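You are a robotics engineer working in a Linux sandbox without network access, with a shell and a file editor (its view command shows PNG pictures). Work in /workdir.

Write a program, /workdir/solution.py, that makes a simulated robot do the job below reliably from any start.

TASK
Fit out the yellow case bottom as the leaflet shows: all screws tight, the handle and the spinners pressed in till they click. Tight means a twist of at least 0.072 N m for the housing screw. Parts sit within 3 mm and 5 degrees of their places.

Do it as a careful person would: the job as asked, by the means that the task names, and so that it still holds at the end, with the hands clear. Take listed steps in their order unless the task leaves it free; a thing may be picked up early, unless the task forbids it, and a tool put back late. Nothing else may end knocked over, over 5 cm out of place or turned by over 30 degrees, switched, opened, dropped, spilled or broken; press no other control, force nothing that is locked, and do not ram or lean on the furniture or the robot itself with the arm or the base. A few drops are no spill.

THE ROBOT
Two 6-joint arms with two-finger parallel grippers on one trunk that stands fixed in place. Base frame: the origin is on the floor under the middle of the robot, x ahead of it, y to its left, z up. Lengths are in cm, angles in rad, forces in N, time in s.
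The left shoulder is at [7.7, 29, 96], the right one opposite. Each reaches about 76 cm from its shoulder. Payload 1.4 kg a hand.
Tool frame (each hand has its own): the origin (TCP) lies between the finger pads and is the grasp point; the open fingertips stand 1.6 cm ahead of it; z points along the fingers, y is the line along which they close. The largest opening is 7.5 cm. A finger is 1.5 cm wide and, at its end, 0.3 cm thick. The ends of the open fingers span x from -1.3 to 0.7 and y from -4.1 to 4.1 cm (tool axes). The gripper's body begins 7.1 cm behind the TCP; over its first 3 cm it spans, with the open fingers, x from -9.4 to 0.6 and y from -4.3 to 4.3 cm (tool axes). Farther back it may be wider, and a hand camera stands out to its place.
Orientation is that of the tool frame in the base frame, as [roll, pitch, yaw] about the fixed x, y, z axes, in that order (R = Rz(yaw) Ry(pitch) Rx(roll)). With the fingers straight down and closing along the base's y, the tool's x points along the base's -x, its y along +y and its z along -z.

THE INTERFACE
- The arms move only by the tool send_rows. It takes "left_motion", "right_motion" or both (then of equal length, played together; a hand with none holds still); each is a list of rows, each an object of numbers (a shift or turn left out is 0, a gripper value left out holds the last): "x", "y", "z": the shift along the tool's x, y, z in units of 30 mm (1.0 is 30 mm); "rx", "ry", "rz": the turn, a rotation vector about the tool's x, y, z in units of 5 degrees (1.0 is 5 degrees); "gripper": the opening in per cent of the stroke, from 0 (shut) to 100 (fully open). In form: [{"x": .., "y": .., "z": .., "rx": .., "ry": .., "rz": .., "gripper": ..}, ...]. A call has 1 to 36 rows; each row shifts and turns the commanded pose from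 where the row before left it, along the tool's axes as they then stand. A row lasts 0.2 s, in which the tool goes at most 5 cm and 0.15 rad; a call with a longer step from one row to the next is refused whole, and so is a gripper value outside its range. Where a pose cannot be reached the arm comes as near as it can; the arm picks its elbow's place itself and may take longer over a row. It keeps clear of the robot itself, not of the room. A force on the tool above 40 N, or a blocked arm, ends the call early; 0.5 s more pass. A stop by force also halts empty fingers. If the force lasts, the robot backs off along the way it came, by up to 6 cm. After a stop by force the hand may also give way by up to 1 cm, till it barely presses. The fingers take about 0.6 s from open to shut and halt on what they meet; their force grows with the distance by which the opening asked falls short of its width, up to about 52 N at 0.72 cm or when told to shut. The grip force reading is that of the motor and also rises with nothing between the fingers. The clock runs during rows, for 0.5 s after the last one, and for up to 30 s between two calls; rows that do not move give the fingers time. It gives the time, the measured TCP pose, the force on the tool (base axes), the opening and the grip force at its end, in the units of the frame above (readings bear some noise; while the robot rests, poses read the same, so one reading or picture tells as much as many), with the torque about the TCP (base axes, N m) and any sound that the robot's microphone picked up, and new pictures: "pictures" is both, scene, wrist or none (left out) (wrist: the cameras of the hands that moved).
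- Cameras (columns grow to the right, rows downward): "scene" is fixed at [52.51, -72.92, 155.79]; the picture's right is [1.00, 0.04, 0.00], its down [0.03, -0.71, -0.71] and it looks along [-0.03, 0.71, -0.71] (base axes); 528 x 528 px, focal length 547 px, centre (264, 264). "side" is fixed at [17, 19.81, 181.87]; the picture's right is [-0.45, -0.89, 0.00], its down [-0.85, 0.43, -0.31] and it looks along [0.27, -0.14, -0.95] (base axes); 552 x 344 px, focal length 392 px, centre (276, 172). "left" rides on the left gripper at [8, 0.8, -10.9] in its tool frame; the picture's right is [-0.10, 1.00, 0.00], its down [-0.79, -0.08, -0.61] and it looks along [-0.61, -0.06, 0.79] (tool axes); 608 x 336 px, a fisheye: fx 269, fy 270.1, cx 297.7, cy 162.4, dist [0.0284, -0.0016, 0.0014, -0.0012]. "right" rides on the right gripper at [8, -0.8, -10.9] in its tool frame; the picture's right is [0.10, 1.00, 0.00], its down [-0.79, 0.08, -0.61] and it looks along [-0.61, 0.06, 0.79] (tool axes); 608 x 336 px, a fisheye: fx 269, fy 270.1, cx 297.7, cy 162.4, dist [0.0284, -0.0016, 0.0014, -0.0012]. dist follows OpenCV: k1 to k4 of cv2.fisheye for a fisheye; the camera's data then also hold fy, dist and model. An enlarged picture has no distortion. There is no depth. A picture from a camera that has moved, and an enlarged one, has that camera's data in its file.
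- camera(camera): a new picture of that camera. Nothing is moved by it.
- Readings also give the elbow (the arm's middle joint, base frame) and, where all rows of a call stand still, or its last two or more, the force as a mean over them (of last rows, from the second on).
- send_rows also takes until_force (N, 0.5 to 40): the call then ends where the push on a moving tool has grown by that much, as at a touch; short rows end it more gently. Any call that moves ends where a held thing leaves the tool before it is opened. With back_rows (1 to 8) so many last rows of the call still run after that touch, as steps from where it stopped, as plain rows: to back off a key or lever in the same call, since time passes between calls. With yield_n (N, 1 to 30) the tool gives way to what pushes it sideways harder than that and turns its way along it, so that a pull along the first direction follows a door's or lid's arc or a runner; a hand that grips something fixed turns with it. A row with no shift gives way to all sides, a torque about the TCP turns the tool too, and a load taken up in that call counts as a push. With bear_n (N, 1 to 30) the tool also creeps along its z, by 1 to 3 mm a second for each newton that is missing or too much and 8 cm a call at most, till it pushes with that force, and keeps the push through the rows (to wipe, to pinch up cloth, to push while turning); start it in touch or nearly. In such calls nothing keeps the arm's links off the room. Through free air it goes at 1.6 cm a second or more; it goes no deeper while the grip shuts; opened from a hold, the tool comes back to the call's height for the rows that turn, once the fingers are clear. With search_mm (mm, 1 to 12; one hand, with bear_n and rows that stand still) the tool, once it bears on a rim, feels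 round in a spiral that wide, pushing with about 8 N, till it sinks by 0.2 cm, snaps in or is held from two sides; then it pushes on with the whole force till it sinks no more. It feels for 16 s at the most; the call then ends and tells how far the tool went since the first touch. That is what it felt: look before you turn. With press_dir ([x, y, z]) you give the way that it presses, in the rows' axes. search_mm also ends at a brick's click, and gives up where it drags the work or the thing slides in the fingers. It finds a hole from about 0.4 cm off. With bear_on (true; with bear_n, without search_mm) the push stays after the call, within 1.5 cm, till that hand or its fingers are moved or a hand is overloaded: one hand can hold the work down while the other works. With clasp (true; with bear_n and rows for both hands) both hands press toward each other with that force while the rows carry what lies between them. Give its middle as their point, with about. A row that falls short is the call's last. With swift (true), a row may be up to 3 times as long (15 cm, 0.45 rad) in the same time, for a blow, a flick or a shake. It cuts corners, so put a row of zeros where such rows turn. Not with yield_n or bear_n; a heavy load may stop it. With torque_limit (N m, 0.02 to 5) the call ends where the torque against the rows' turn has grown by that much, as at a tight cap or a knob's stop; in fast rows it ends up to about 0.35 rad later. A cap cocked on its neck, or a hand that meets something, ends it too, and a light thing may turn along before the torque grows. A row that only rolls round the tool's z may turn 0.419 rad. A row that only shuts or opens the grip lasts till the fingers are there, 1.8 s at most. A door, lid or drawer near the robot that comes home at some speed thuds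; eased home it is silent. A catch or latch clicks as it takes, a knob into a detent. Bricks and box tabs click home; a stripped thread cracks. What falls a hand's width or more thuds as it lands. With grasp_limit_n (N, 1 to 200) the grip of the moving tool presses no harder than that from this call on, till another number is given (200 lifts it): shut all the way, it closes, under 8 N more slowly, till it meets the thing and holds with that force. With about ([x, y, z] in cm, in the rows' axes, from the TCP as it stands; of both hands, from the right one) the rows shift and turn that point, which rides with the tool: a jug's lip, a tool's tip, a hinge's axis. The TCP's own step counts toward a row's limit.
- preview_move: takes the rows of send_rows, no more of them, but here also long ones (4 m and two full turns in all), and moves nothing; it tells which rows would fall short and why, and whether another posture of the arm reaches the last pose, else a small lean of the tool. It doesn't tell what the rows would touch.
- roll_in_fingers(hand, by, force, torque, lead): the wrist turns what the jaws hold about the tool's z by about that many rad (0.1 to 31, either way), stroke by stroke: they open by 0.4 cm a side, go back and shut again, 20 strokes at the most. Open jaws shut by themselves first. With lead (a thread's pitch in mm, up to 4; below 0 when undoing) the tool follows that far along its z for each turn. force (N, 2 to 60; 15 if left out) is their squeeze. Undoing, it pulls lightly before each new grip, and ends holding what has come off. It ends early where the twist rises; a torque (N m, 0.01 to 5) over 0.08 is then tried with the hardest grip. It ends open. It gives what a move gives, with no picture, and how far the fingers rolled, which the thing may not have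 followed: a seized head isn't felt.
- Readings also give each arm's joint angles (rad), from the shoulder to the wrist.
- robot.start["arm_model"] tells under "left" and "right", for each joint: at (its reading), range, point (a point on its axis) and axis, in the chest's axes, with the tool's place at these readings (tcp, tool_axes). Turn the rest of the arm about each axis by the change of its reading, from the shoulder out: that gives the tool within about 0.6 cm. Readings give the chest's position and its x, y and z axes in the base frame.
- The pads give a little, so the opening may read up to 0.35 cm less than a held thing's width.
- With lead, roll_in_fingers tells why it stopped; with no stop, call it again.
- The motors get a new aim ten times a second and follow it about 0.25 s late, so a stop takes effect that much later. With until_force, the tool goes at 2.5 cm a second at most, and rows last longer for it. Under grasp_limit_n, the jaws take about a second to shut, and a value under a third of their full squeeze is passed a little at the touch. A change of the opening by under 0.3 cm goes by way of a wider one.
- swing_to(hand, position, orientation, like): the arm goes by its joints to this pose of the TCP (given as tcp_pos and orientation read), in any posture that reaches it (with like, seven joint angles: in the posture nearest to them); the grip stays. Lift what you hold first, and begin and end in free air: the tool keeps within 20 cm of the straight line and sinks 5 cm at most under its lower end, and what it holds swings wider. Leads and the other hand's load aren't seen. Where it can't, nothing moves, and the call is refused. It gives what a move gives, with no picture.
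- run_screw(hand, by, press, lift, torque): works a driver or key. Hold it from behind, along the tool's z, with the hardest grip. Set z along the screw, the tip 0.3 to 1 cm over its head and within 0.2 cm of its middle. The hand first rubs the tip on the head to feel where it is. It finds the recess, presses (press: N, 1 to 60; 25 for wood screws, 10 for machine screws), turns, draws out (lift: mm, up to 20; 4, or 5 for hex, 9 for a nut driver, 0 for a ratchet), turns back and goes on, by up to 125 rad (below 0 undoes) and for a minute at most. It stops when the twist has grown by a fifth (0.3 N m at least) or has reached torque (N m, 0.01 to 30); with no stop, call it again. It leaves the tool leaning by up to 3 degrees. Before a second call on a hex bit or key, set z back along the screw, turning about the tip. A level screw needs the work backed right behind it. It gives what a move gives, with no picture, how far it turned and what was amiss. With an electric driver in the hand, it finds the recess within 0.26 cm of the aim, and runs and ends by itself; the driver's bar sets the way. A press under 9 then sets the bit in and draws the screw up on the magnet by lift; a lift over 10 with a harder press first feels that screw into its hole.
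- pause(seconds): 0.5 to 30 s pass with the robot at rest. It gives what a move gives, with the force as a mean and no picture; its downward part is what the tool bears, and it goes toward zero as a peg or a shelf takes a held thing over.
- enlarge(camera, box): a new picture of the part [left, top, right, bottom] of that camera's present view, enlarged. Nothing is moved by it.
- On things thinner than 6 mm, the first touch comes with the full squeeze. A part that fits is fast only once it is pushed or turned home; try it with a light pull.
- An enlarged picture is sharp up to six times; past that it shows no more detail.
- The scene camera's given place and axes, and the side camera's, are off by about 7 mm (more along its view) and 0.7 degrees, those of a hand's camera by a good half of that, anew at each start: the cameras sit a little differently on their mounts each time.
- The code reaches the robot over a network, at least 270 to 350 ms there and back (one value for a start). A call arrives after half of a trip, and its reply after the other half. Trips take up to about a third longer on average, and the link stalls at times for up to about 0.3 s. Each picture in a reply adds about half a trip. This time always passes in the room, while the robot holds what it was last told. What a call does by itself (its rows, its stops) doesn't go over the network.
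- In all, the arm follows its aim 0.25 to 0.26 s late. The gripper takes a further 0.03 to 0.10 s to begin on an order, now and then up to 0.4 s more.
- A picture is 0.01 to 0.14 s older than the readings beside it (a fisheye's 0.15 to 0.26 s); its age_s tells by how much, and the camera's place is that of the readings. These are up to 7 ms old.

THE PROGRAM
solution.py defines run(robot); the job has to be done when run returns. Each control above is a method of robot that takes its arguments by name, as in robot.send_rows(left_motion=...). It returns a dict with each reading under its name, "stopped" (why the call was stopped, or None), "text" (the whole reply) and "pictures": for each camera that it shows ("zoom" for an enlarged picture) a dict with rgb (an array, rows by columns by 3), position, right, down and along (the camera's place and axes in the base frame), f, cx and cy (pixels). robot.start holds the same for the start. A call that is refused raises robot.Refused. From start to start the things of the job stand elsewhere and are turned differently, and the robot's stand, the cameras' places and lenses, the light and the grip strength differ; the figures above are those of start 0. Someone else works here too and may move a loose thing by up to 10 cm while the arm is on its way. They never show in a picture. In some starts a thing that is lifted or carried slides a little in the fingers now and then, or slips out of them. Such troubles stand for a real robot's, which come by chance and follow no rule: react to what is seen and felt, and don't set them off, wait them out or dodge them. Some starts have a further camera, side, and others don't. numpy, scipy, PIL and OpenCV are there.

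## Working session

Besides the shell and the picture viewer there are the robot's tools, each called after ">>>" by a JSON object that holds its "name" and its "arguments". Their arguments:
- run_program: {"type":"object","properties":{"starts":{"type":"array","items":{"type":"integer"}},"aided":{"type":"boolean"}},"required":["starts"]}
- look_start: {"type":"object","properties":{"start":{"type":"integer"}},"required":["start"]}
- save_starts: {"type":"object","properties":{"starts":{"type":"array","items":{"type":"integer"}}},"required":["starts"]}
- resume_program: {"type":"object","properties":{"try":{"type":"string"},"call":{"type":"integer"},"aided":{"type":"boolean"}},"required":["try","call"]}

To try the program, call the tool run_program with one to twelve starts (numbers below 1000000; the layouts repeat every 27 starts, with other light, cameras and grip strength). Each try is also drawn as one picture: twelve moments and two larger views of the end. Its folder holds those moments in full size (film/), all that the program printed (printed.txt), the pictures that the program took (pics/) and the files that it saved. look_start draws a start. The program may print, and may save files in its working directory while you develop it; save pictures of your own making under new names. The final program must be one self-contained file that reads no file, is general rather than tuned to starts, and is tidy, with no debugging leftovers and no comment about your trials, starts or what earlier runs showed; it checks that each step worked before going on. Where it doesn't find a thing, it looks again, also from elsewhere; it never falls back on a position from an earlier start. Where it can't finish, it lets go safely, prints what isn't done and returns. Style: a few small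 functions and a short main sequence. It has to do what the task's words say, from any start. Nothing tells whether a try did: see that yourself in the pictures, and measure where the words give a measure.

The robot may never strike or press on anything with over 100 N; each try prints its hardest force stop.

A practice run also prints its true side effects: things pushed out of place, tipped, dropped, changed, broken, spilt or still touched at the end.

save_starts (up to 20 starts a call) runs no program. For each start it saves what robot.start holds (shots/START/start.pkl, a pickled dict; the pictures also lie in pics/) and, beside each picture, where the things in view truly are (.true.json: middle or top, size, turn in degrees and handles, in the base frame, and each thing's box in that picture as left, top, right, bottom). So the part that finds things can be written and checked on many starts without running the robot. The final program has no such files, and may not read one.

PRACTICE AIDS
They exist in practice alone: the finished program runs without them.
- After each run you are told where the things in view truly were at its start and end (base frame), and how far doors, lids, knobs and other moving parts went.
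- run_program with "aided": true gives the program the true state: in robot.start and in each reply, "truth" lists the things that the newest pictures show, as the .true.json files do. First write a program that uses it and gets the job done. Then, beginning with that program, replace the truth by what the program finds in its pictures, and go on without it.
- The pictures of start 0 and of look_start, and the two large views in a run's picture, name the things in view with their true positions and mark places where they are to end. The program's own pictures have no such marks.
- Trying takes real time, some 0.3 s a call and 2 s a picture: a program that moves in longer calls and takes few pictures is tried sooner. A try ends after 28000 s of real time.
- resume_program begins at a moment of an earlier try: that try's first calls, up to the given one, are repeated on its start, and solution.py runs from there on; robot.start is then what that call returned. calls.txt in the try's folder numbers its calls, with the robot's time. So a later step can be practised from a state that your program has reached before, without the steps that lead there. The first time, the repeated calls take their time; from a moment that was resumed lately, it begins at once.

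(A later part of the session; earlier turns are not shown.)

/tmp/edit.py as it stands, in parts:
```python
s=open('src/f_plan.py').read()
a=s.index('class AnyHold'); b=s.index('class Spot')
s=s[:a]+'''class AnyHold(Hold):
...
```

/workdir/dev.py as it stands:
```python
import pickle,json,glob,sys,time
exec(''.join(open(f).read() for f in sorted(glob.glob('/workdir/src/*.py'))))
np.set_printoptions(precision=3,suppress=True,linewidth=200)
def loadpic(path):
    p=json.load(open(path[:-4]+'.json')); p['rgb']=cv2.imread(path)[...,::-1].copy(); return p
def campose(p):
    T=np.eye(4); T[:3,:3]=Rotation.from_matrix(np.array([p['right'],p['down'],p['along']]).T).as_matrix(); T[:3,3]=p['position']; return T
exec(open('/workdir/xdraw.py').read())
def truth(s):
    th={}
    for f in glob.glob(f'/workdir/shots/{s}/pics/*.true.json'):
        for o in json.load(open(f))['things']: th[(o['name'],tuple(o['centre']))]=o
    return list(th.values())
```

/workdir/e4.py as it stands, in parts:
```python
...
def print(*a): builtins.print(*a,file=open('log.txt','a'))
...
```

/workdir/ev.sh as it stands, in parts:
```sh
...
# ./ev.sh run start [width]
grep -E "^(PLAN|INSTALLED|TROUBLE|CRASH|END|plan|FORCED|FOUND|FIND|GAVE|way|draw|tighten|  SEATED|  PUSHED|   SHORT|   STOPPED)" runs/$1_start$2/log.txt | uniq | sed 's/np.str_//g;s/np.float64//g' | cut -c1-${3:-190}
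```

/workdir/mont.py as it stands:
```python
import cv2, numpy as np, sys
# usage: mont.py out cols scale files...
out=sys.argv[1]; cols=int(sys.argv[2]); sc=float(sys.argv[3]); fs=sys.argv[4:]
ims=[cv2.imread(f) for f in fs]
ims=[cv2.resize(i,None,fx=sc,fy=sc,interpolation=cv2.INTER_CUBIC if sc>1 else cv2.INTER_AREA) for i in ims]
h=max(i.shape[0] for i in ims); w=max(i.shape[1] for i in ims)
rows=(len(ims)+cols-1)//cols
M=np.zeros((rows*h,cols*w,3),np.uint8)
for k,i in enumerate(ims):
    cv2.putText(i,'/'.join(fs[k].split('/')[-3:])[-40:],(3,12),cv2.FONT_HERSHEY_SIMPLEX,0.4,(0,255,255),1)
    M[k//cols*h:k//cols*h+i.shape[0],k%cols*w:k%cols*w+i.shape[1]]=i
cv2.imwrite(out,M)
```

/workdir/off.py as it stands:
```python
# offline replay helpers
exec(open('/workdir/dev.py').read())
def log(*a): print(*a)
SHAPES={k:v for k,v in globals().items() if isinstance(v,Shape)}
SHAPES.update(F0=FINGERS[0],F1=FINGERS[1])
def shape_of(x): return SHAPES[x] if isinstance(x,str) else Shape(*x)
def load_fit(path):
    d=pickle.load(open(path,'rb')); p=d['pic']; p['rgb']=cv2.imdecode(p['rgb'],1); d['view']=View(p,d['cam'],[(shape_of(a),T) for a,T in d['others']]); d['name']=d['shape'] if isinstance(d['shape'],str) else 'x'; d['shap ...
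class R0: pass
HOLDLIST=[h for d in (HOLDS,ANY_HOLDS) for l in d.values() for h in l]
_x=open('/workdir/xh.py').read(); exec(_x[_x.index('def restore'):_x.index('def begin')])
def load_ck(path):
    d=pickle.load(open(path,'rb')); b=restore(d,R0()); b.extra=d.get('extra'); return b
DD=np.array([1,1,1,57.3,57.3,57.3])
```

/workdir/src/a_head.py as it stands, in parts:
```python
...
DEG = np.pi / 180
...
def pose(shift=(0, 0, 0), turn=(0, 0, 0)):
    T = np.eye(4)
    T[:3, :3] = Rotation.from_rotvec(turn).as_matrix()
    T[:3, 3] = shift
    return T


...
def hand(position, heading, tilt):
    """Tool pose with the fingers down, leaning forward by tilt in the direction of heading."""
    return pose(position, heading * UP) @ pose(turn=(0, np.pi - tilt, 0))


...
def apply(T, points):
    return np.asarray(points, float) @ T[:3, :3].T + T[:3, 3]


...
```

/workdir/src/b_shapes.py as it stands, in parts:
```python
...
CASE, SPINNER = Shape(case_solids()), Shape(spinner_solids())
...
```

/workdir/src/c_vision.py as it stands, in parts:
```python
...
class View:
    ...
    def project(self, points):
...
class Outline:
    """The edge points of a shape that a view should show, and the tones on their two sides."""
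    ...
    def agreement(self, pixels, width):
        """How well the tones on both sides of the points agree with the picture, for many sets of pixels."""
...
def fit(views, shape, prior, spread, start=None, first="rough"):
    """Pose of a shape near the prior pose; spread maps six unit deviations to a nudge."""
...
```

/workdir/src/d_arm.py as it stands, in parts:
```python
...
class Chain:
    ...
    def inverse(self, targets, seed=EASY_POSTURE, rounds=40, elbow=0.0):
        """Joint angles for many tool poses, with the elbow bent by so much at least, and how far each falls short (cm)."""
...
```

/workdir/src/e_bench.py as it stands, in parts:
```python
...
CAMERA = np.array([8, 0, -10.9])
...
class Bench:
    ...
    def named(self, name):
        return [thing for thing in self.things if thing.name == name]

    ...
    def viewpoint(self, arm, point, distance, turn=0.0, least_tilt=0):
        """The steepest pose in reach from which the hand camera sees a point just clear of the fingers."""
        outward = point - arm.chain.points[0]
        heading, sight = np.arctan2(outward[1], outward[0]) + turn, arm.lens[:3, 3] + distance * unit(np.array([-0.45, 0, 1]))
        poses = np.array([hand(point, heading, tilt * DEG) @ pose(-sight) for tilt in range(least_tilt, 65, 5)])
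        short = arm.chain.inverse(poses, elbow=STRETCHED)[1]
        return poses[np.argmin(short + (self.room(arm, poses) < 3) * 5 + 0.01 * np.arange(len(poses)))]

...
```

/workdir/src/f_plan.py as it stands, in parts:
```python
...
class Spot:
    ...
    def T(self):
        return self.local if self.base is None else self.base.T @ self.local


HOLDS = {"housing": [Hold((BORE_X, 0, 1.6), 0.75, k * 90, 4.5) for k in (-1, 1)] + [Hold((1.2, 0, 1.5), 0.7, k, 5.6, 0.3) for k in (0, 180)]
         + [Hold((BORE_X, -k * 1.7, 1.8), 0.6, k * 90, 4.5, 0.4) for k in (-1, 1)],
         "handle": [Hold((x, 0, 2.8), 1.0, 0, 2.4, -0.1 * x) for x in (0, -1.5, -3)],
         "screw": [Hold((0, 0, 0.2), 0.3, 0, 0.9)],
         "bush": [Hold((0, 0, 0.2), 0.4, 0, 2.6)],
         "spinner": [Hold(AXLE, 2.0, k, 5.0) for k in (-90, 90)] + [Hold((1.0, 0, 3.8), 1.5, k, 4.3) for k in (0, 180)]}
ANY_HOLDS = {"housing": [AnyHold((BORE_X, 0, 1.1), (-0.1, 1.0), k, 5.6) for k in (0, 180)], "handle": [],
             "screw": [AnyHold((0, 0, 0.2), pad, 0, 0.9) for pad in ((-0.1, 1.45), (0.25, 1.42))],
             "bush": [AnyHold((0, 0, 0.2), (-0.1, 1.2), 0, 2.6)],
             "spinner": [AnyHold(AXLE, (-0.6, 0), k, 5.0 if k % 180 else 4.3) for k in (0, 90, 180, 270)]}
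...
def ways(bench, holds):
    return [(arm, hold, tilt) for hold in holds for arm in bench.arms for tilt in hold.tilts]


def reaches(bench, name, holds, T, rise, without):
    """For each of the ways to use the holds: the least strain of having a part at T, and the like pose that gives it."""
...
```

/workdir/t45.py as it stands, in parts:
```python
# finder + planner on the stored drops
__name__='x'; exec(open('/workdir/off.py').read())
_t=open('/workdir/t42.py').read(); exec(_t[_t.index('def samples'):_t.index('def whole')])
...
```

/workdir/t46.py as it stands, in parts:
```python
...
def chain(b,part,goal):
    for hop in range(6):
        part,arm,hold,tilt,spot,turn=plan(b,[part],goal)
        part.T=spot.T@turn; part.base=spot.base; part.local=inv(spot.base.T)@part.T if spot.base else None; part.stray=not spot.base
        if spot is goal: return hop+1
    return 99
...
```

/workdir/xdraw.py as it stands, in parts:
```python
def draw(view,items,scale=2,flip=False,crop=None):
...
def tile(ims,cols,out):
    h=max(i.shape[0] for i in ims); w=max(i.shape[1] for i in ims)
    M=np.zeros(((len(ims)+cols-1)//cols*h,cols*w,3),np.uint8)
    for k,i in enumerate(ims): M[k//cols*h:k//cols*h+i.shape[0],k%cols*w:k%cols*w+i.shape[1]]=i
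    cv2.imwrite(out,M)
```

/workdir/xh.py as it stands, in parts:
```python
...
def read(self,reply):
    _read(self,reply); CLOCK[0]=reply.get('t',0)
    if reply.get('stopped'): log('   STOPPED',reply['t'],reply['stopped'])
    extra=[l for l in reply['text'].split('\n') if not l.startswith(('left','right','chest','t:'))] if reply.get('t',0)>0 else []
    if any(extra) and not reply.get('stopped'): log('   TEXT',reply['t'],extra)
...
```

View /workdir/pics/m.png

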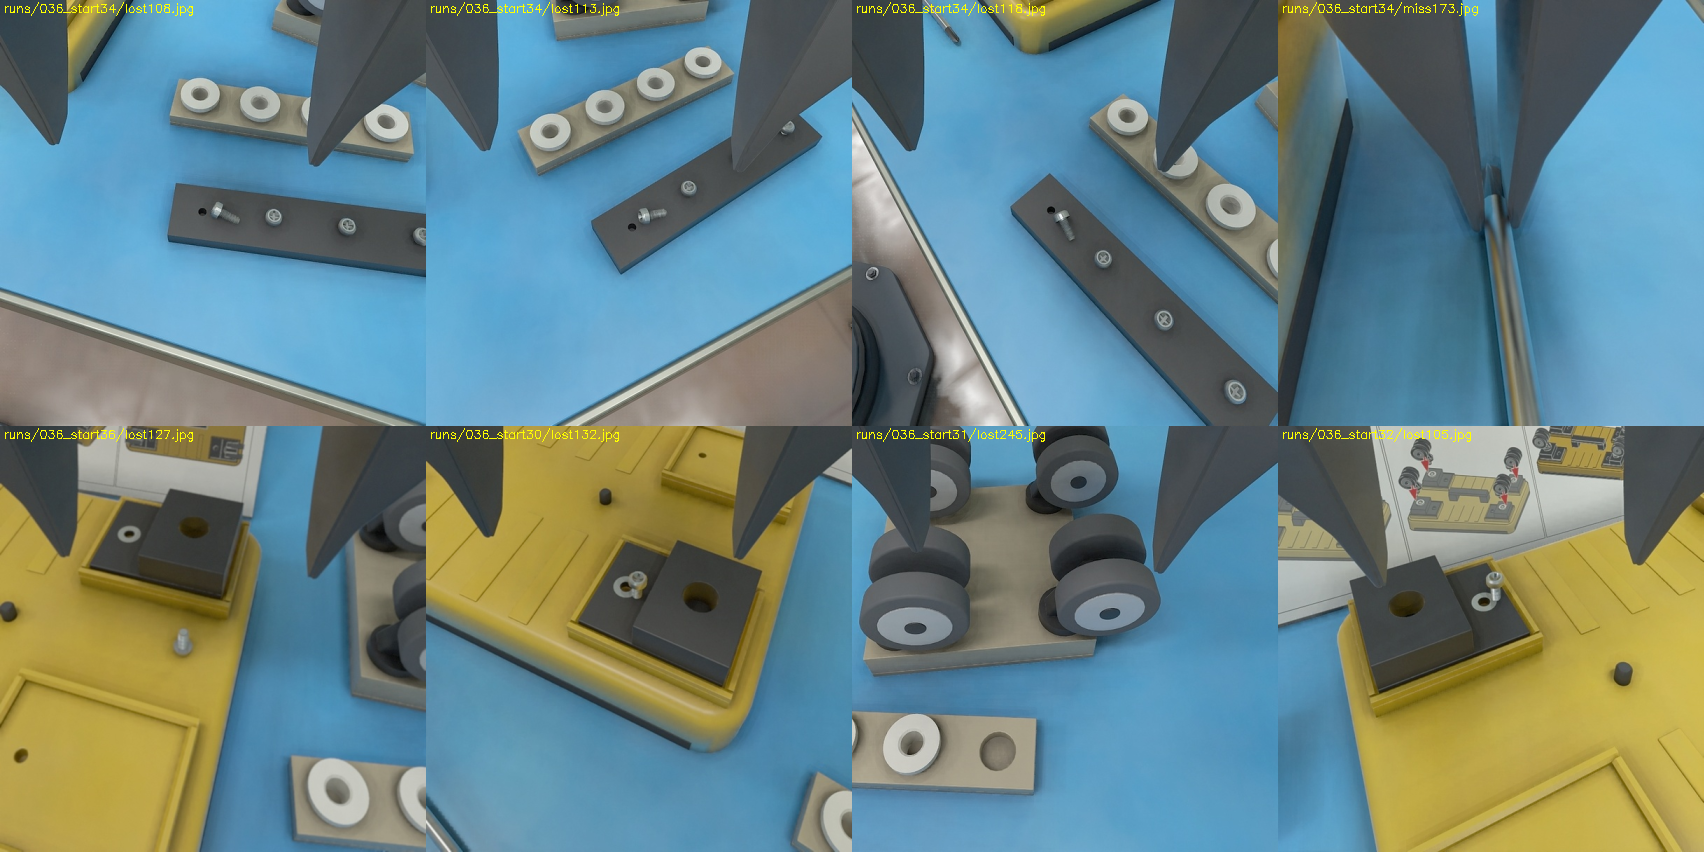

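```bash
cd /workdir && R=runs/036_start; ls ${R}27 | grep -E "lost|ck_found"; awk '/^FOUND 2.65/{f=1} f{print}' ${R}28/log.txt | grep -vE "TEXT" | head -75 | cut -c1-170;  python3 mont.py pics/m.png 4 0.7 $(ls ${R}27/lost*.jpg | tail -1) ${R}28/lost413.jpg ${R}28/put440_spinner.jpg ${R}28/lost446.jpg $(ls ${R}29/lost*.jpg | sed -n 6p) ${R}32/put168_screw.jpg ${R}30/lost137.jpg ${R}31/lost153.jpg
```

```text
ck_found141.pkl
ck_found284.pkl
ck_found73.pkl
lost132.jpg
lost132.pkl
lost137.jpg
lost137.pkl
lost259.jpg
lost259.pkl
lost262.jpg
lost262.pkl
lost267.jpg
lost267.pkl
lost270.jpg
lost270.pkl
lost275.jpg
lost275.pkl
lost280.jpg
lost280.pkl
lost68.jpg
lost68.pkl
FOUND 2.65 [ 59.25 -40.29  77.56] lean 102 in None
CHECKPOINT found417 call 417 t 1003.8
plan spinner [ 59.25 -40.29  77.56] -> [ 50.18 -12.68  81.93] bush  right AnyHold tilt 60 tool z [ 0.27  0.62 -0.74] [ 0.61  0.62 -0.49] incline -0.04 cost 8.57
CHECKPOINT spinner417 call 417 t 1003.8
   MOVED since reading 0.10 0.175
   fit535 SPINNER t=1019 m=0.64 d [-0.13 -0.18 -0.13  0.64 -2.31 -0.5 ] sd [0.02 0.02 0.06] 0.2s
    glide [ 0.2   0.   -0.07  0.04  0.13 -0.02] q2 0.79 F [ 0.3 -0.7 -0.5]
   MOVED since reading 0.11 0.19
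   fit536 SPINNER t=1024 m=0.72 d [-0.03  0.14 -0.04 -0.4   0.48 -1.48] sd [0.02 0.03 0.06] 0.2s
    glide [-0.2   0.11 -0.22  0.17  0.35 -0.04] q2 0.89 F [-2.3  0.7 -0.1]
    glide [ 0.05  0.02  0.25 -0.09 -0.25 -0.17] q2 0.89 F [-3.7  3.1  1.8]
    lower: left 1.15 -> 0.68 F [0.  0.6 0.2]
    lower: left 0.68 -> 0.22 F [ 0.4 -1.   0.6]
    lower: left 0.22 -> -0.29 F [-1.1  0.3  1.8]
   at part [-0.13  0.09 -0.29  0.63  0.99 -0.2 ]
   closed 4.88 [ 0.02 -0.03  0.01  0.5   0.7  -0.23] 52.6
    lift [-0.29  0.18 -0.64  0.26  0.46 -0.11] F [-0.8  1.1 -0.5] w 4.88
   fit537 SPINNER t=1043 m=0.65 d [ 0.    0.02 -0.03  1.    1.94  0.65] sd [0.03 0.02 0.05] 0.2s
   fit538 SPINNER t=1043 m=0.56 d [-0.02  0.01  0.03  0.4   0.37  0.2 ] sd [0.03 0.02 0.06] 0.2s
   fit539 SPINNER t=1043 m=0.57 d [-0.01 -0.01 -0.05 -0.43  0.64 -0.06] sd [0.04 0.01 0.06] 0.2s
   fit540 SPINNER t=1043 m=0.61 d [ 0.01 -0.02 -0.06 -0.64  0.42 -0.25] sd [0.02 0.01 0.04] 0.2s
   fit541 SPINNER t=1043 m=0.62 d [-0.01 -0.   -0.02 -0.28  0.28  0.06] sd [0.02 0.04 0.04] 0.2s
   fit542 SPINNER t=1043 m=0.62 d [-0.01 -0.01 -0.01 -0.57  0.19  0.15] sd [0.02 0.05 0.04] 0.2s
   fit543 SPINNER t=1043 m=0.70 d [-0.02 -0.02 -0.02 -0.76  0.51  0.12] sd [0.04 0.06 0.05] 0.2s
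    held spinner change [  0.12  -4.67  -1.16   5.45  18.3  -71.97] w 4.88
   MOVED since reading 0.13 0.162
   fit544 CASE t=1052 m=0.65 d [-0.32 -0.13 -0.42 -0.04  0.11 -0.58] sd [0.01 0.04 0.03] 0.2s
   fit545 HOUSING t=1052 m=0.74 d [-0.02  0.01 -0.   -0.1   0.06  0.01] sd [0.01 0.06 0.03] 0.1s
   fit546 BUSH t=1052 m=0.67 d [-0.02 -0.01  0.01  0.11  0.03 -0.04] sd [0.01 0.05 0.02] 0.1s
   fit547 SPINNER t=1052 m=0.62 d [ 0.07 -0.04  0.01 -0.19 -0.28 -0.94] sd [0.04 0.06 0.03] 0.1s
    held spinner change [ 0.07 -0.04  0.01 -0.19 -0.28 -0.93] w 4.88
    glide [ -2.22 -10.17  -1.41 -10.41 -20.5   63.9 ] q2 1.52 F [-0.4  0.6 -1.5]
   MOVED since reading 0.12 0.172
   fit548 CASE t=1060 m=0.62 d [ 0.04 -0.13 -0.1  -0.05  0.08 -0.15] sd [0.01 0.04 0.02] 1.0s
   fit549 HOUSING t=1060 m=0.68 d [-0.04  0.01 -0.    0.01  0.08  0.22] sd [0.01 0.07 0.02] 0.1s
   fit550 BUSH t=1060 m=0.53 d [-0.02 -0.    0.01  0.08  0.03  0.  ] sd [0.02 0.07 0.02] 0.7s
   fit551 SPINNER t=1060 m=0.63 d [ 0.   -0.02  0.   -0.14 -0.08 -0.01] sd [0.06 0.07 0.02] 0.1s
    held spinner change [ 0.   -0.02  0.   -0.14 -0.08 -0.01] w 4.88
    glide [ -2.69  -9.47  -1.89 -10.27 -18.82  66.75] q2 1.49 F [-1.1 -0.2 -1.9]
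    glide [ -3.05  -9.26  -2.31 -12.95 -19.72  69.71] q2 1.47 F [ 1.3  0.9 -0.7]
    glide [ -3.81  -8.71  -2.83 -13.79 -18.37  73.07] q2 1.48 F [-2.5  0.6 -1.3]
    glide [ -4.21  -8.43  -3.1  -15.81 -18.67  76.29] q2 1.46 F [ 0.   0.2 -1.2]
   entered? [ -4.    -8.48  -0.7  -15.81 -18.67  76.29] depth 1.5
   entered? [ -4.    -8.48  -0.7  -15.81 -18.67  76.29] depth 1.5
  STAGED spinner over seat -0.70 clicks 0
    lift [ -3.43   1.31  -3.1  -10.7   -5.12  12.65] F [-1.8  0.  -0.6] w 6.48
   MOVED since reading 0.16 0.182
   TRUTH case bottom [57.4, 1.7, 76.6] -91.0 0 [74.0, 79.2]
plan spinner [ 49.78 -12.96  81.4 ] -> [ 49.78 -12.96  81.1 ] bush goal right Hold tilt 24 tool z [ 0.28 -0.29 -0.92] [ 0.39  0.11 -0.92] incline -0.00 cost 2.07
CHECKPOINT spinner442 call 442 t 1094.6
   fit552 CASE t=1103 m=0.75 d [ 0.25  0.38 -0.09 -0.12  0.34  0.31] sd [0.04 0.02 0.04] 0.1s
   fit553 HOUSING t=1103 m=0.80 d [-0.01  0.05 -0.03  0.21  0.17 -0.6 ] sd [0.02 0.01 0.02] 0.1s
   fit554 BUSH t=1103 m=1.00 d [-0.02 -0.03  0.    0.01  0.02 -0.06] sd [0.04 0.02 0.03] 0.1s
   fit555 SPINNER t=1103 m=0.03 d [-0.02 -0.01 -0.05  1.73 -1.41 -1.51] sd [0.08 0.05 0.06] 0.9s
TROUBLE the spinner isn't where it was
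CHECKPOINT trouble444 call 444 t 1102.9
FIND spinner [ 50.14 -12.61  81.82]
   TRUTH case bottom [57.4, 1.7, 76.6] -91.0 0 [74.0, 79.2]
   TRUTH twin spinner [56.9, -26.6, 78.3] -107.0 3 [74.3, 82.4]
   TRUTH twin spinner [50.6, -19.4, 76.6] 57.0 64 [72.2, 81.0]
   TRUTH twin spinner [65.5, -29.3, 78.3] -107.0 3 [74.3, 82.4]
   fit556 CASE t=1109 m=0.75 d [ 0.12  0.06  0.1  -0.07 -0.29  0.  ] sd [0.03 0.01 0.04] 0.2s
   fit557 x t=1109 m=0.56 d [ 0.42  0.2   0.06  0.21 -0.08  1.4 ] sd [0.06 0.01 0.06] 0.8s
   fit558 SPINNER t=1109 m=0.16 d [ -0.17  -0.43  -0.29   0.16 -15.98   3.  ] sd [0.12 0.05 0.11] 0.3s
   fit559 SPINNER t=1109 m=0.16 d [-0.11  0.52 -0.38  2.62  8.53  1.09] sd [0.33 0.16 0.13] 0.2s
   fit560 SPINNER t=1109 m=0.16 d [-0.07  0.54 -0.52  9.27  7.42 -3.18] sd [0.35 0.18 0.16] 0.2s
   fit561 SPINNER t=1109 m=0.19 d [ -0.52  -0.2   -0.26   1.88 -18.41   4.1 ] sd [0.07 0.02 0.06] 0.3s
   fit562 SPINNER t=1109 m=0.15 d [ 0.19  0.13 -0.29  3.91  1.7   6.96] sd [0.11 0.03 0.09] 0.3s
   fit563 SPINNER t=1109 m=0.11 d [ 0.11 -0.    0.13  9.79 -3.2  -1.19] sd [0.08 0.03 0.08] 0.3s
   fit564 SPINNER t=1109 m=0.20 d [ 0.32 -0.19  0.04 -3.39 21.71 -7.94] sd [0.11 0.02 0.09] 0.3s
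   fit565 SPINNER t=1109 m=0.13 d [-0.17  0.02  0.4  -6.53 -9.29  7.76] sd [0.09 0.04 0.08] 0.3s
   fit566 SPINNER t=1109 m=0.20 d [ 0.58  0.59  0.67 -0.16 -2.52 -1.15] sd [0.44 0.03 0.19] 0.2s
   fit567 SPINNER t=1109 m=0.19 d [-0.01 -0.11 -0.01  0.91 -2.15  6.14] sd [0.53 0.04 0.22] 0.2s
   fit568 SPINNER t=1109 m=0.17 d [-0.22  0.58 -0.15 12.32  3.52  0.76] sd [0.36 0.04 0.17] 0.2s
   fit569 SPINNER t=1109 m=0.28 d [ -0.17  -0.12  -0.17  -3.98 -15.86  -1.72] sd [0.51 0.03 0.24] 0.2s
```

View /workdir/pics/m.png

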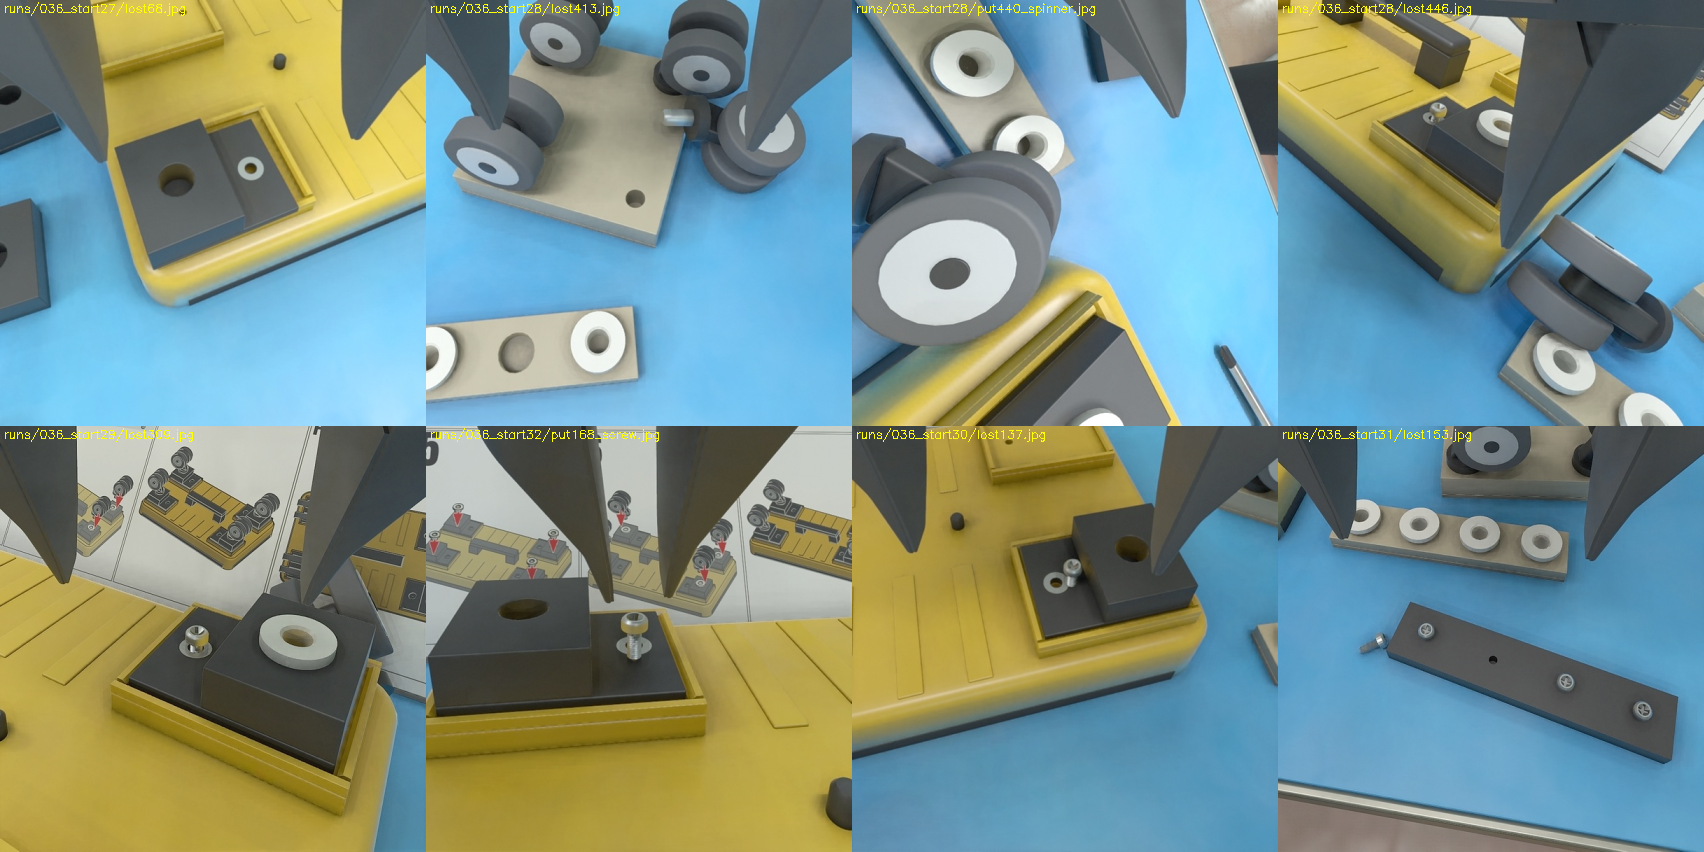

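```bash
cd /workdir && cat > t47.py <<'EOF'
__name__='x'; exec(open('/workdir/off.py').read())
for path,name in (('036_start27/ck_found284','spinner'),('036_start31/ck_found157','screw'),('036_start28/ck_found450','spinner'),('036_start30/ck_found141','screw')):
    import glob
    f=sorted(glob.glob('runs/'+path.split('/')[0]+'/ck_found*'),key=lambda s:abs(int(s.split('found')[1][:-4])-int(path.split('found')[1])))[0]
    b=load_ck(f); part=[p for p in b.named(name) if p.stray][0]; print(f,part.T[:3,3],'z axis',part.T[:3,2],'x',part.T[:3,0],'y',part.T[:3,1],'low',apply(part.T,part.shape.points)[:,2].min()-b.table)
    holds=HOLDS[name]+ANY_HOLDS[name]
    costs,likes=reaches(b,name,holds,part.T,2.5,[part])
    print(' start ways',[(a.side,holds.index(h),round(t/DEG),round(c,1)) for (a,h,t),c in zip(ways(b,holds),costs) if c<99])
    keep=b.things; b.things=[part]
    costs,likes=reaches(b,name,holds,part.T,2.5,[part])
    print(' w/o things',[(a.side[0],holds.index(h),round(t/DEG)) for (a,h,t),c in zip(ways(b,holds),costs) if c<99][:30])
EOF
python3 t47.py
cat > t48.py <<'EOF'
__name__='x'; exec(open('/workdir/off.py').read())
ims=[]
for k in range(537,544):
    d=load_fit(f'runs/036_start28/fit{k}.pkl'); T,m,_=d['res']; o=Outline(d['view'],SPINNER,T,5000); n=len(o.points)
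    print(k,m,n,(m-.4)*n, o.agreement(d['view'].project(apply(T,o.points)),2)); ims.append(cv2.resize(draw(d['view'],[(SPINNER,T)],1,True),(400,400)))
tile(ims,4,'pics/m.png')
EOF
python3 t48.py
```

```text
runs/036_start27/ck_found284.pkl [ 41.512 -31.425  75.95 ] z axis [ 0.288 -0.953  0.092] x [0.897 0.302 0.324] y [-0.336 -0.011  0.942] low 0.0
 start ways []
 w/o things [('r', 7, 48), ('r', 7, 54), ('r', 7, 60), ('r', 7, 66), ('r', 7, 72), ('r', 7, 78), ('r', 7, 84), ('r', 7, 90)]
runs/036_start31/ck_found157.pkl [ 41.356 -20.364  74.566] z axis [ 0.605 -0.777  0.175] x [ 0.096 -0.147 -0.984] y [ 0.79   0.612 -0.014] low 0.0
 start ways []
 w/o things [('r', 1, -114), ('r', 1, -108), ('r', 1, -102), ('r', 1, -96), ('r', 1, -90), ('r', 1, -84), ('r', 1, -78), ('r', 1, -72), ('r', 1, 48), ('r', 1, 54), ('r', 1, 60), ('r', 1, 66), ('r', 1, 72), ('r', 1, 78), ('r', 1, 84), ('r', 1, 90), ('r', 1, 96), ('r', 1, 102), ('l', 2, 114), ('l', 2, 120), ('l', 2, 126), ('r', 2, -96), ('r', 2, -90), ('r', 2, -84), ('r', 2, -78), ('r', 2, -72), ('r', 2, 66), ('r', 2, 72), ('r', 2, 78), ('r', 2, 84)]
runs/036_start28/ck_found450.pkl [ 51.362 -21.796  75.509] z axis [-0.411  0.868  0.277] x [-0.717 -0.496  0.49 ] y [0.563 0.002 0.827] low 0.0
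 start ways []
 w/o things []
runs/036_start30/ck_found141.pkl [50.274 -8.995 79.544] z axis [-0.746  0.638  0.193] x [-0.156  0.115 -0.981] y [-0.648 -0.762  0.014] low 5.217243876343176
 start ways []
 w/o things [('r', 0, 18), ('r', 0, 21), ('r', 0, 24), ('r', 0, 27), ('r', 0, 30), ('r', 0, 33), ('r', 0, 36), ('r', 0, 39), ('r', 0, 42), ('r', 0, 45), ('r', 0, 48), ('r', 0, 51), ('r', 0, 54), ('r', 0, 57), ('l', 1, -48), ('l', 1, -42), ('l', 1, -36), ('l', 1, -30), ('l', 1, -24), ('l', 1, -18), ('l', 1, -12), ('r', 1, -108), ('r', 1, -102), ('r', 1, -96), ('r', 1, -90), ('r', 1, -84), ('r', 1, -78), ('r', 1, -72), ('r', 1, -66), ('r', 1, -60)]
537 0.6494464944649446 270 67.35055350553505 0.4324822032597067
538 0.5585284280936454 299 47.399999999999984 0.35595114208699385
539 0.5714285714285714 307 52.62857142857141 0.37257474076459973
540 0.6071428571428571 302 62.557142857142836 0.4028348131803885
541 0.6183745583038869 279 60.92650176678443 0.4374390181517326
542 0.6167883211678832 273 59.1832116788321 0.39561460887844446
543 0.7016806722689075 238 71.79999999999998 0.44420989396784744
```

View /workdir/pics/m.png

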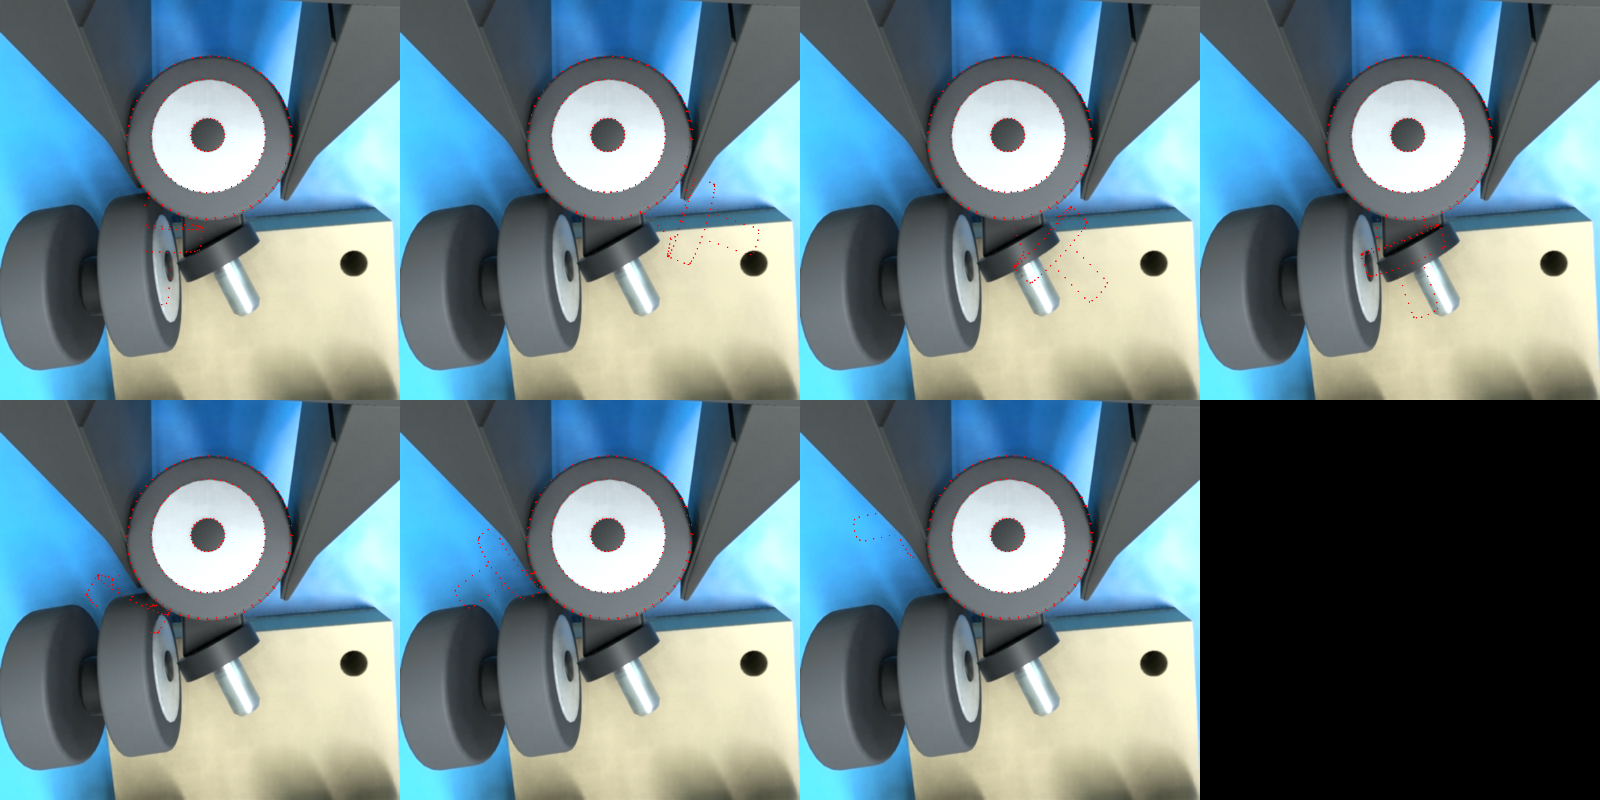

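```bash
cd /workdir && cat > t49.py <<'EOF'
# gather find samples of run 036: bench at trouble, wide view(s), close view, truth
__name__='x'; exec(open('/workdir/off.py').read())
import re,glob
S=[]
for dd in sorted(glob.glob('runs/036_*')):
    L=open(dd+'/log.txt').read().split('\n'); ck=None
    for i,l in enumerate(L):
        if l.startswith('CHECKPOINT trouble'): ck=l.split()[1]
        if l.startswith('FIND') and l.split()[1] in('screw','bush','spinner','housing'):
            name=l.split()[1]; last=np.array(re.findall(r'-?\d+\.?\d*',l),float); j=i+1; tr=[]
            while L[j].startswith('   TRUTH'):
                if name in L[j].split('[')[0].split()[-1]: tr.append(np.array(re.findall(r'-?\d+\.?\d*',L[j]),float))
                j+=1
            views=[]; t0=None
            while j<len(L) and not L[j].startswith(('FOUND','TROUBLE')):
                m=re.match(r'   fit(\d+) (\w+) t=(\d+)',L[j])
                if m and m[2]==name.upper() and m[3]!=t0: t0=m[3]; views.append(f'{dd}/fit{m[1]}.pkl')
                j+=1
            if views: S.append(dict(tag=dd[-2:]+name[:2]+ck[7:],ck=f'{dd}/ck_{ck}.pkl',name=name,last=last,truth=tr,views=views,result=L[j])); print(S[-1]['tag'],len(views),L[j][:70],[list(t[:5]) for t in tr if name=='housing' and t[2]>76 or t[4]>4 or name=='screw' and t[2]>75.3 or name=='bush' and t[2]>75.3])
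pickle.dump(S,open('finds036.pkl','wb'))
EOF
python3 t49.py | sed 's/np.float64//g' | cut -c1-220; python3 - <<'EOF'
__name__='x'; exec(open('/workdir/off.py').read())
b=load_ck('runs/036_start28/ck_survey.pkl'); a=b.right
for q in ([-0.18,-0.27,2.37,0.97,1.55,0],):
    T=a.chain.pose(np.array(q)); print(T[:3,3],T[:3,2],apply(T,CAMERA),a.chain.points[0])
T=b.viewpoint(a,np.array([36.66,-34.53,76]),27); print(T[:3,3],apply(T,CAMERA),a.chain.inverse(T)[0])
for x in (30,33,36,40):
  for tilt in (0,20):
    T=hand((x,-30,75),0,tilt*DEG); print(x,tilt,apply(T,CAMERA),a.chain.inverse(T)[0])
print(a.chain.limits)
EOF
grep -h -A0 SHORT runs/036_start28/log.txt | head -1
```

```text
27ho63 2 FOUND 3.55 [48.35 16.15 79.28] lean 1 in None [[(48.1), (16.1), (80.3), (89.0), (0.0)]]
27sc127 4 FOUND 2.35 [56.01 -8.44 78.45] lean 79 in None [[(55.7), (-8.8), (78.3), (10.0), (78.0)]]
27sp254 10 FOUND 3.12 [ 41.51 -31.42  75.95] lean 85 in None [[(43.1), (-32.9), (76.6), (18.0), (85.0)]]
28sc100 14 TROUBLE the right arm fell short [[(38.0), (-31.0), (75.9), (-165.0), (39.0)]]
28sc141 14 TROUBLE the right arm fell short [[(38.0), (-31.0), (75.9), (-165.0), (39.0)]]
28sc179 4 FOUND 2.52 [ 36.24 -31.65  77.16] lean 13 in None [[(38.0), (-31.0), (75.9), (-165.0), (39.0)]]
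28sp408 2 FOUND 2.65 [ 59.25 -40.29  77.56] lean 102 in None [[(58.0), (-39.4), (77.0), (-175.0), (102.0)]]
28sp444 2 FOUND 2.42 [ 51.36 -21.8   75.51] lean 74 in None [[(50.6), (-19.4), (76.6), (57.0), (64.0)]]
29sc151 2 FOUND 2.44 [ 42.29 -11.27  74.19] lean 79 in None [[(41.8), (-10.2), (74.3), (-39.0), (78.0)]]
29sp284 19 TROUBLE the spinner is not to be found [[(69.1), (-10.5), (77.2), (163.0), (61.0)]]
29sp336 19 TROUBLE the spinner is not to be found [[(69.0), (-10.5), (77.2), (159.0), (65.0)]]
29sp385 19 TROUBLE the spinner is not to be found [[(68.9), (-10.5), (77.1), (157.0), (66.0)]]
29sp434 19 TROUBLE the spinner is not to be found [[(68.8), (-10.5), (77.1), (154.0), (68.0)]]
29sp483 19 FOUND 1.72 [70.01 -7.42 82.15] lean 81 in None [[(68.8), (-10.5), (77.1), (154.0), (68.0)]]
30sc127 4 FOUND 2.48 [50.27 -9.   79.54] lean 79 in None [[(49.9), (-8.4), (80.1), (-73.0), (0.0)]]
30bu158 2 FOUND 3.29 [ 49.77 -11.73  81.72] lean 30 in None [[(50.4), (-11.5), (81.3), (-80.0), (32.0)]]
31sc148 2 FOUND 2.61 [ 41.36 -20.36  74.57] lean 80 in None [[(39.9), (-21.5), (74.3), (-158.0), (78.0)]]
31sp240 2 FOUND 3.06 [ 56.58 -32.15  76.65] lean 4 in spinner rack []
32sc100 2 FOUND 3.24 [61.46 10.2  80.65] lean 3 in None [[(62.1), (10.1), (80.1), (-31.0), (0.0)]]
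34sc99 20 FOUND 2.23 [42.44 -4.59 74.69] lean 78 in None [[(39.4), (-24.8), (75.5), (-48.0), (78.0)]]
35ho62 2 FOUND 3.48 [52.78 11.05 79.33] lean 5 in None [[(51.6), (12.5), (80.2), (81.0), (6.0)]]
35sp178 2 FOUND 2.62 [ 51.61 -30.37  77.8 ] lean 50 in None [[(53.2), (-30.8), (78.0), (-57.0), (50.0)]]
36sc122 10 FOUND 2.67 [ 60.81 -18.33  79.43] lean 2 in housing [[(54.0), (-23.7), (78.8), (-99.0), (180.0)]]
36sp213 2 FOUND 2.75 [ 58.7  -35.64  76.32] lean 22 in None [[(57.0), (-36.5), (79.0), (-90.0), (8.0)]]
37sc121 8 FOUND 2.57 [ 37.15 -22.97  74.97] lean 85 in None [[(37.4), (-22.9), (75.5), (-112.0), (78.0)]]
37bu231 2 FOUND 3.38 [50.76 -8.69 80.07] lean 0 in None [[(51.3), (-8.6), (79.6), (-62.0), (0.0)]]
39sc105 2 FOUND 2.53 [ 41.41 -21.01  75.22] lean 4 in screw rack []
41sc127 2 FOUND 2.31 [ 37.28 -17.58  75.6 ] lean 81 in None [[(37.3), (-17.1), (75.5), (-157.0), (78.0)]]
41bu194 2 FOUND 2.90 [ 44.33 -16.36  75.52] lean 66 in None [[(44.8), (-15.8), (75.0), (178.0), (66.0)]]
[ 22.243 -32.615  89.976] [ 0.074  0.008 -0.997] [ 13.585 -31.265 100.272] [  5.978 -29.992  91.91 ]
[ 33.809 -33.285  89.668] [ 25.895 -32.115 100.568] [[-0.121  0.247  1.882  1.012  1.571  0.025]]
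30 0 [ 22.  -30.   85.9] [[ 0.     0.464  2.3    0.377  1.571 -0.   ]]
30 20 [ 18.754 -30.     82.506] [[ 0.     0.25   2.663 -0.12   1.571 -0.   ]]
33 0 [ 25.  -30.   85.9] [[ 0.     0.54   2.163  0.439  1.571 -0.   ]]
33 20 [ 21.754 -30.     82.506] [[ 0.     0.326  2.538 -0.072  1.571 -0.   ]]
36 0 [ 28.  -30.   85.9] [[ 0.     0.617  2.018  0.507  1.571 -0.   ]]
36 20 [ 24.754 -30.     82.506] [[ 0.     0.401  2.41  -0.018  1.571 -0.   ]]
40 0 [ 32.  -30.   85.9] [[ 0.     0.726  1.809  0.606  1.571 -0.   ]]
40 20 [ 28.754 -30.     82.506] [[ 0.     0.5    2.231  0.061  1.571 -0.   ]]
[[-2.583 -1.536  0.035 -1.536  0.035 -2.059]
 [ 3.019  2.059  3.054  1.536  3.107  2.059]]
   SHORT [('right hand out of reach, approached as far as the arm can', "row 12 (row 12: the arm would meet the robot's body; short by 0.7 cm and 0.017 rad)")] [-0.18 -0.27  2.37  0.97  1.55  0.02] [-0.2  -0.3   2.4   0.97  1.55  0.03]
```

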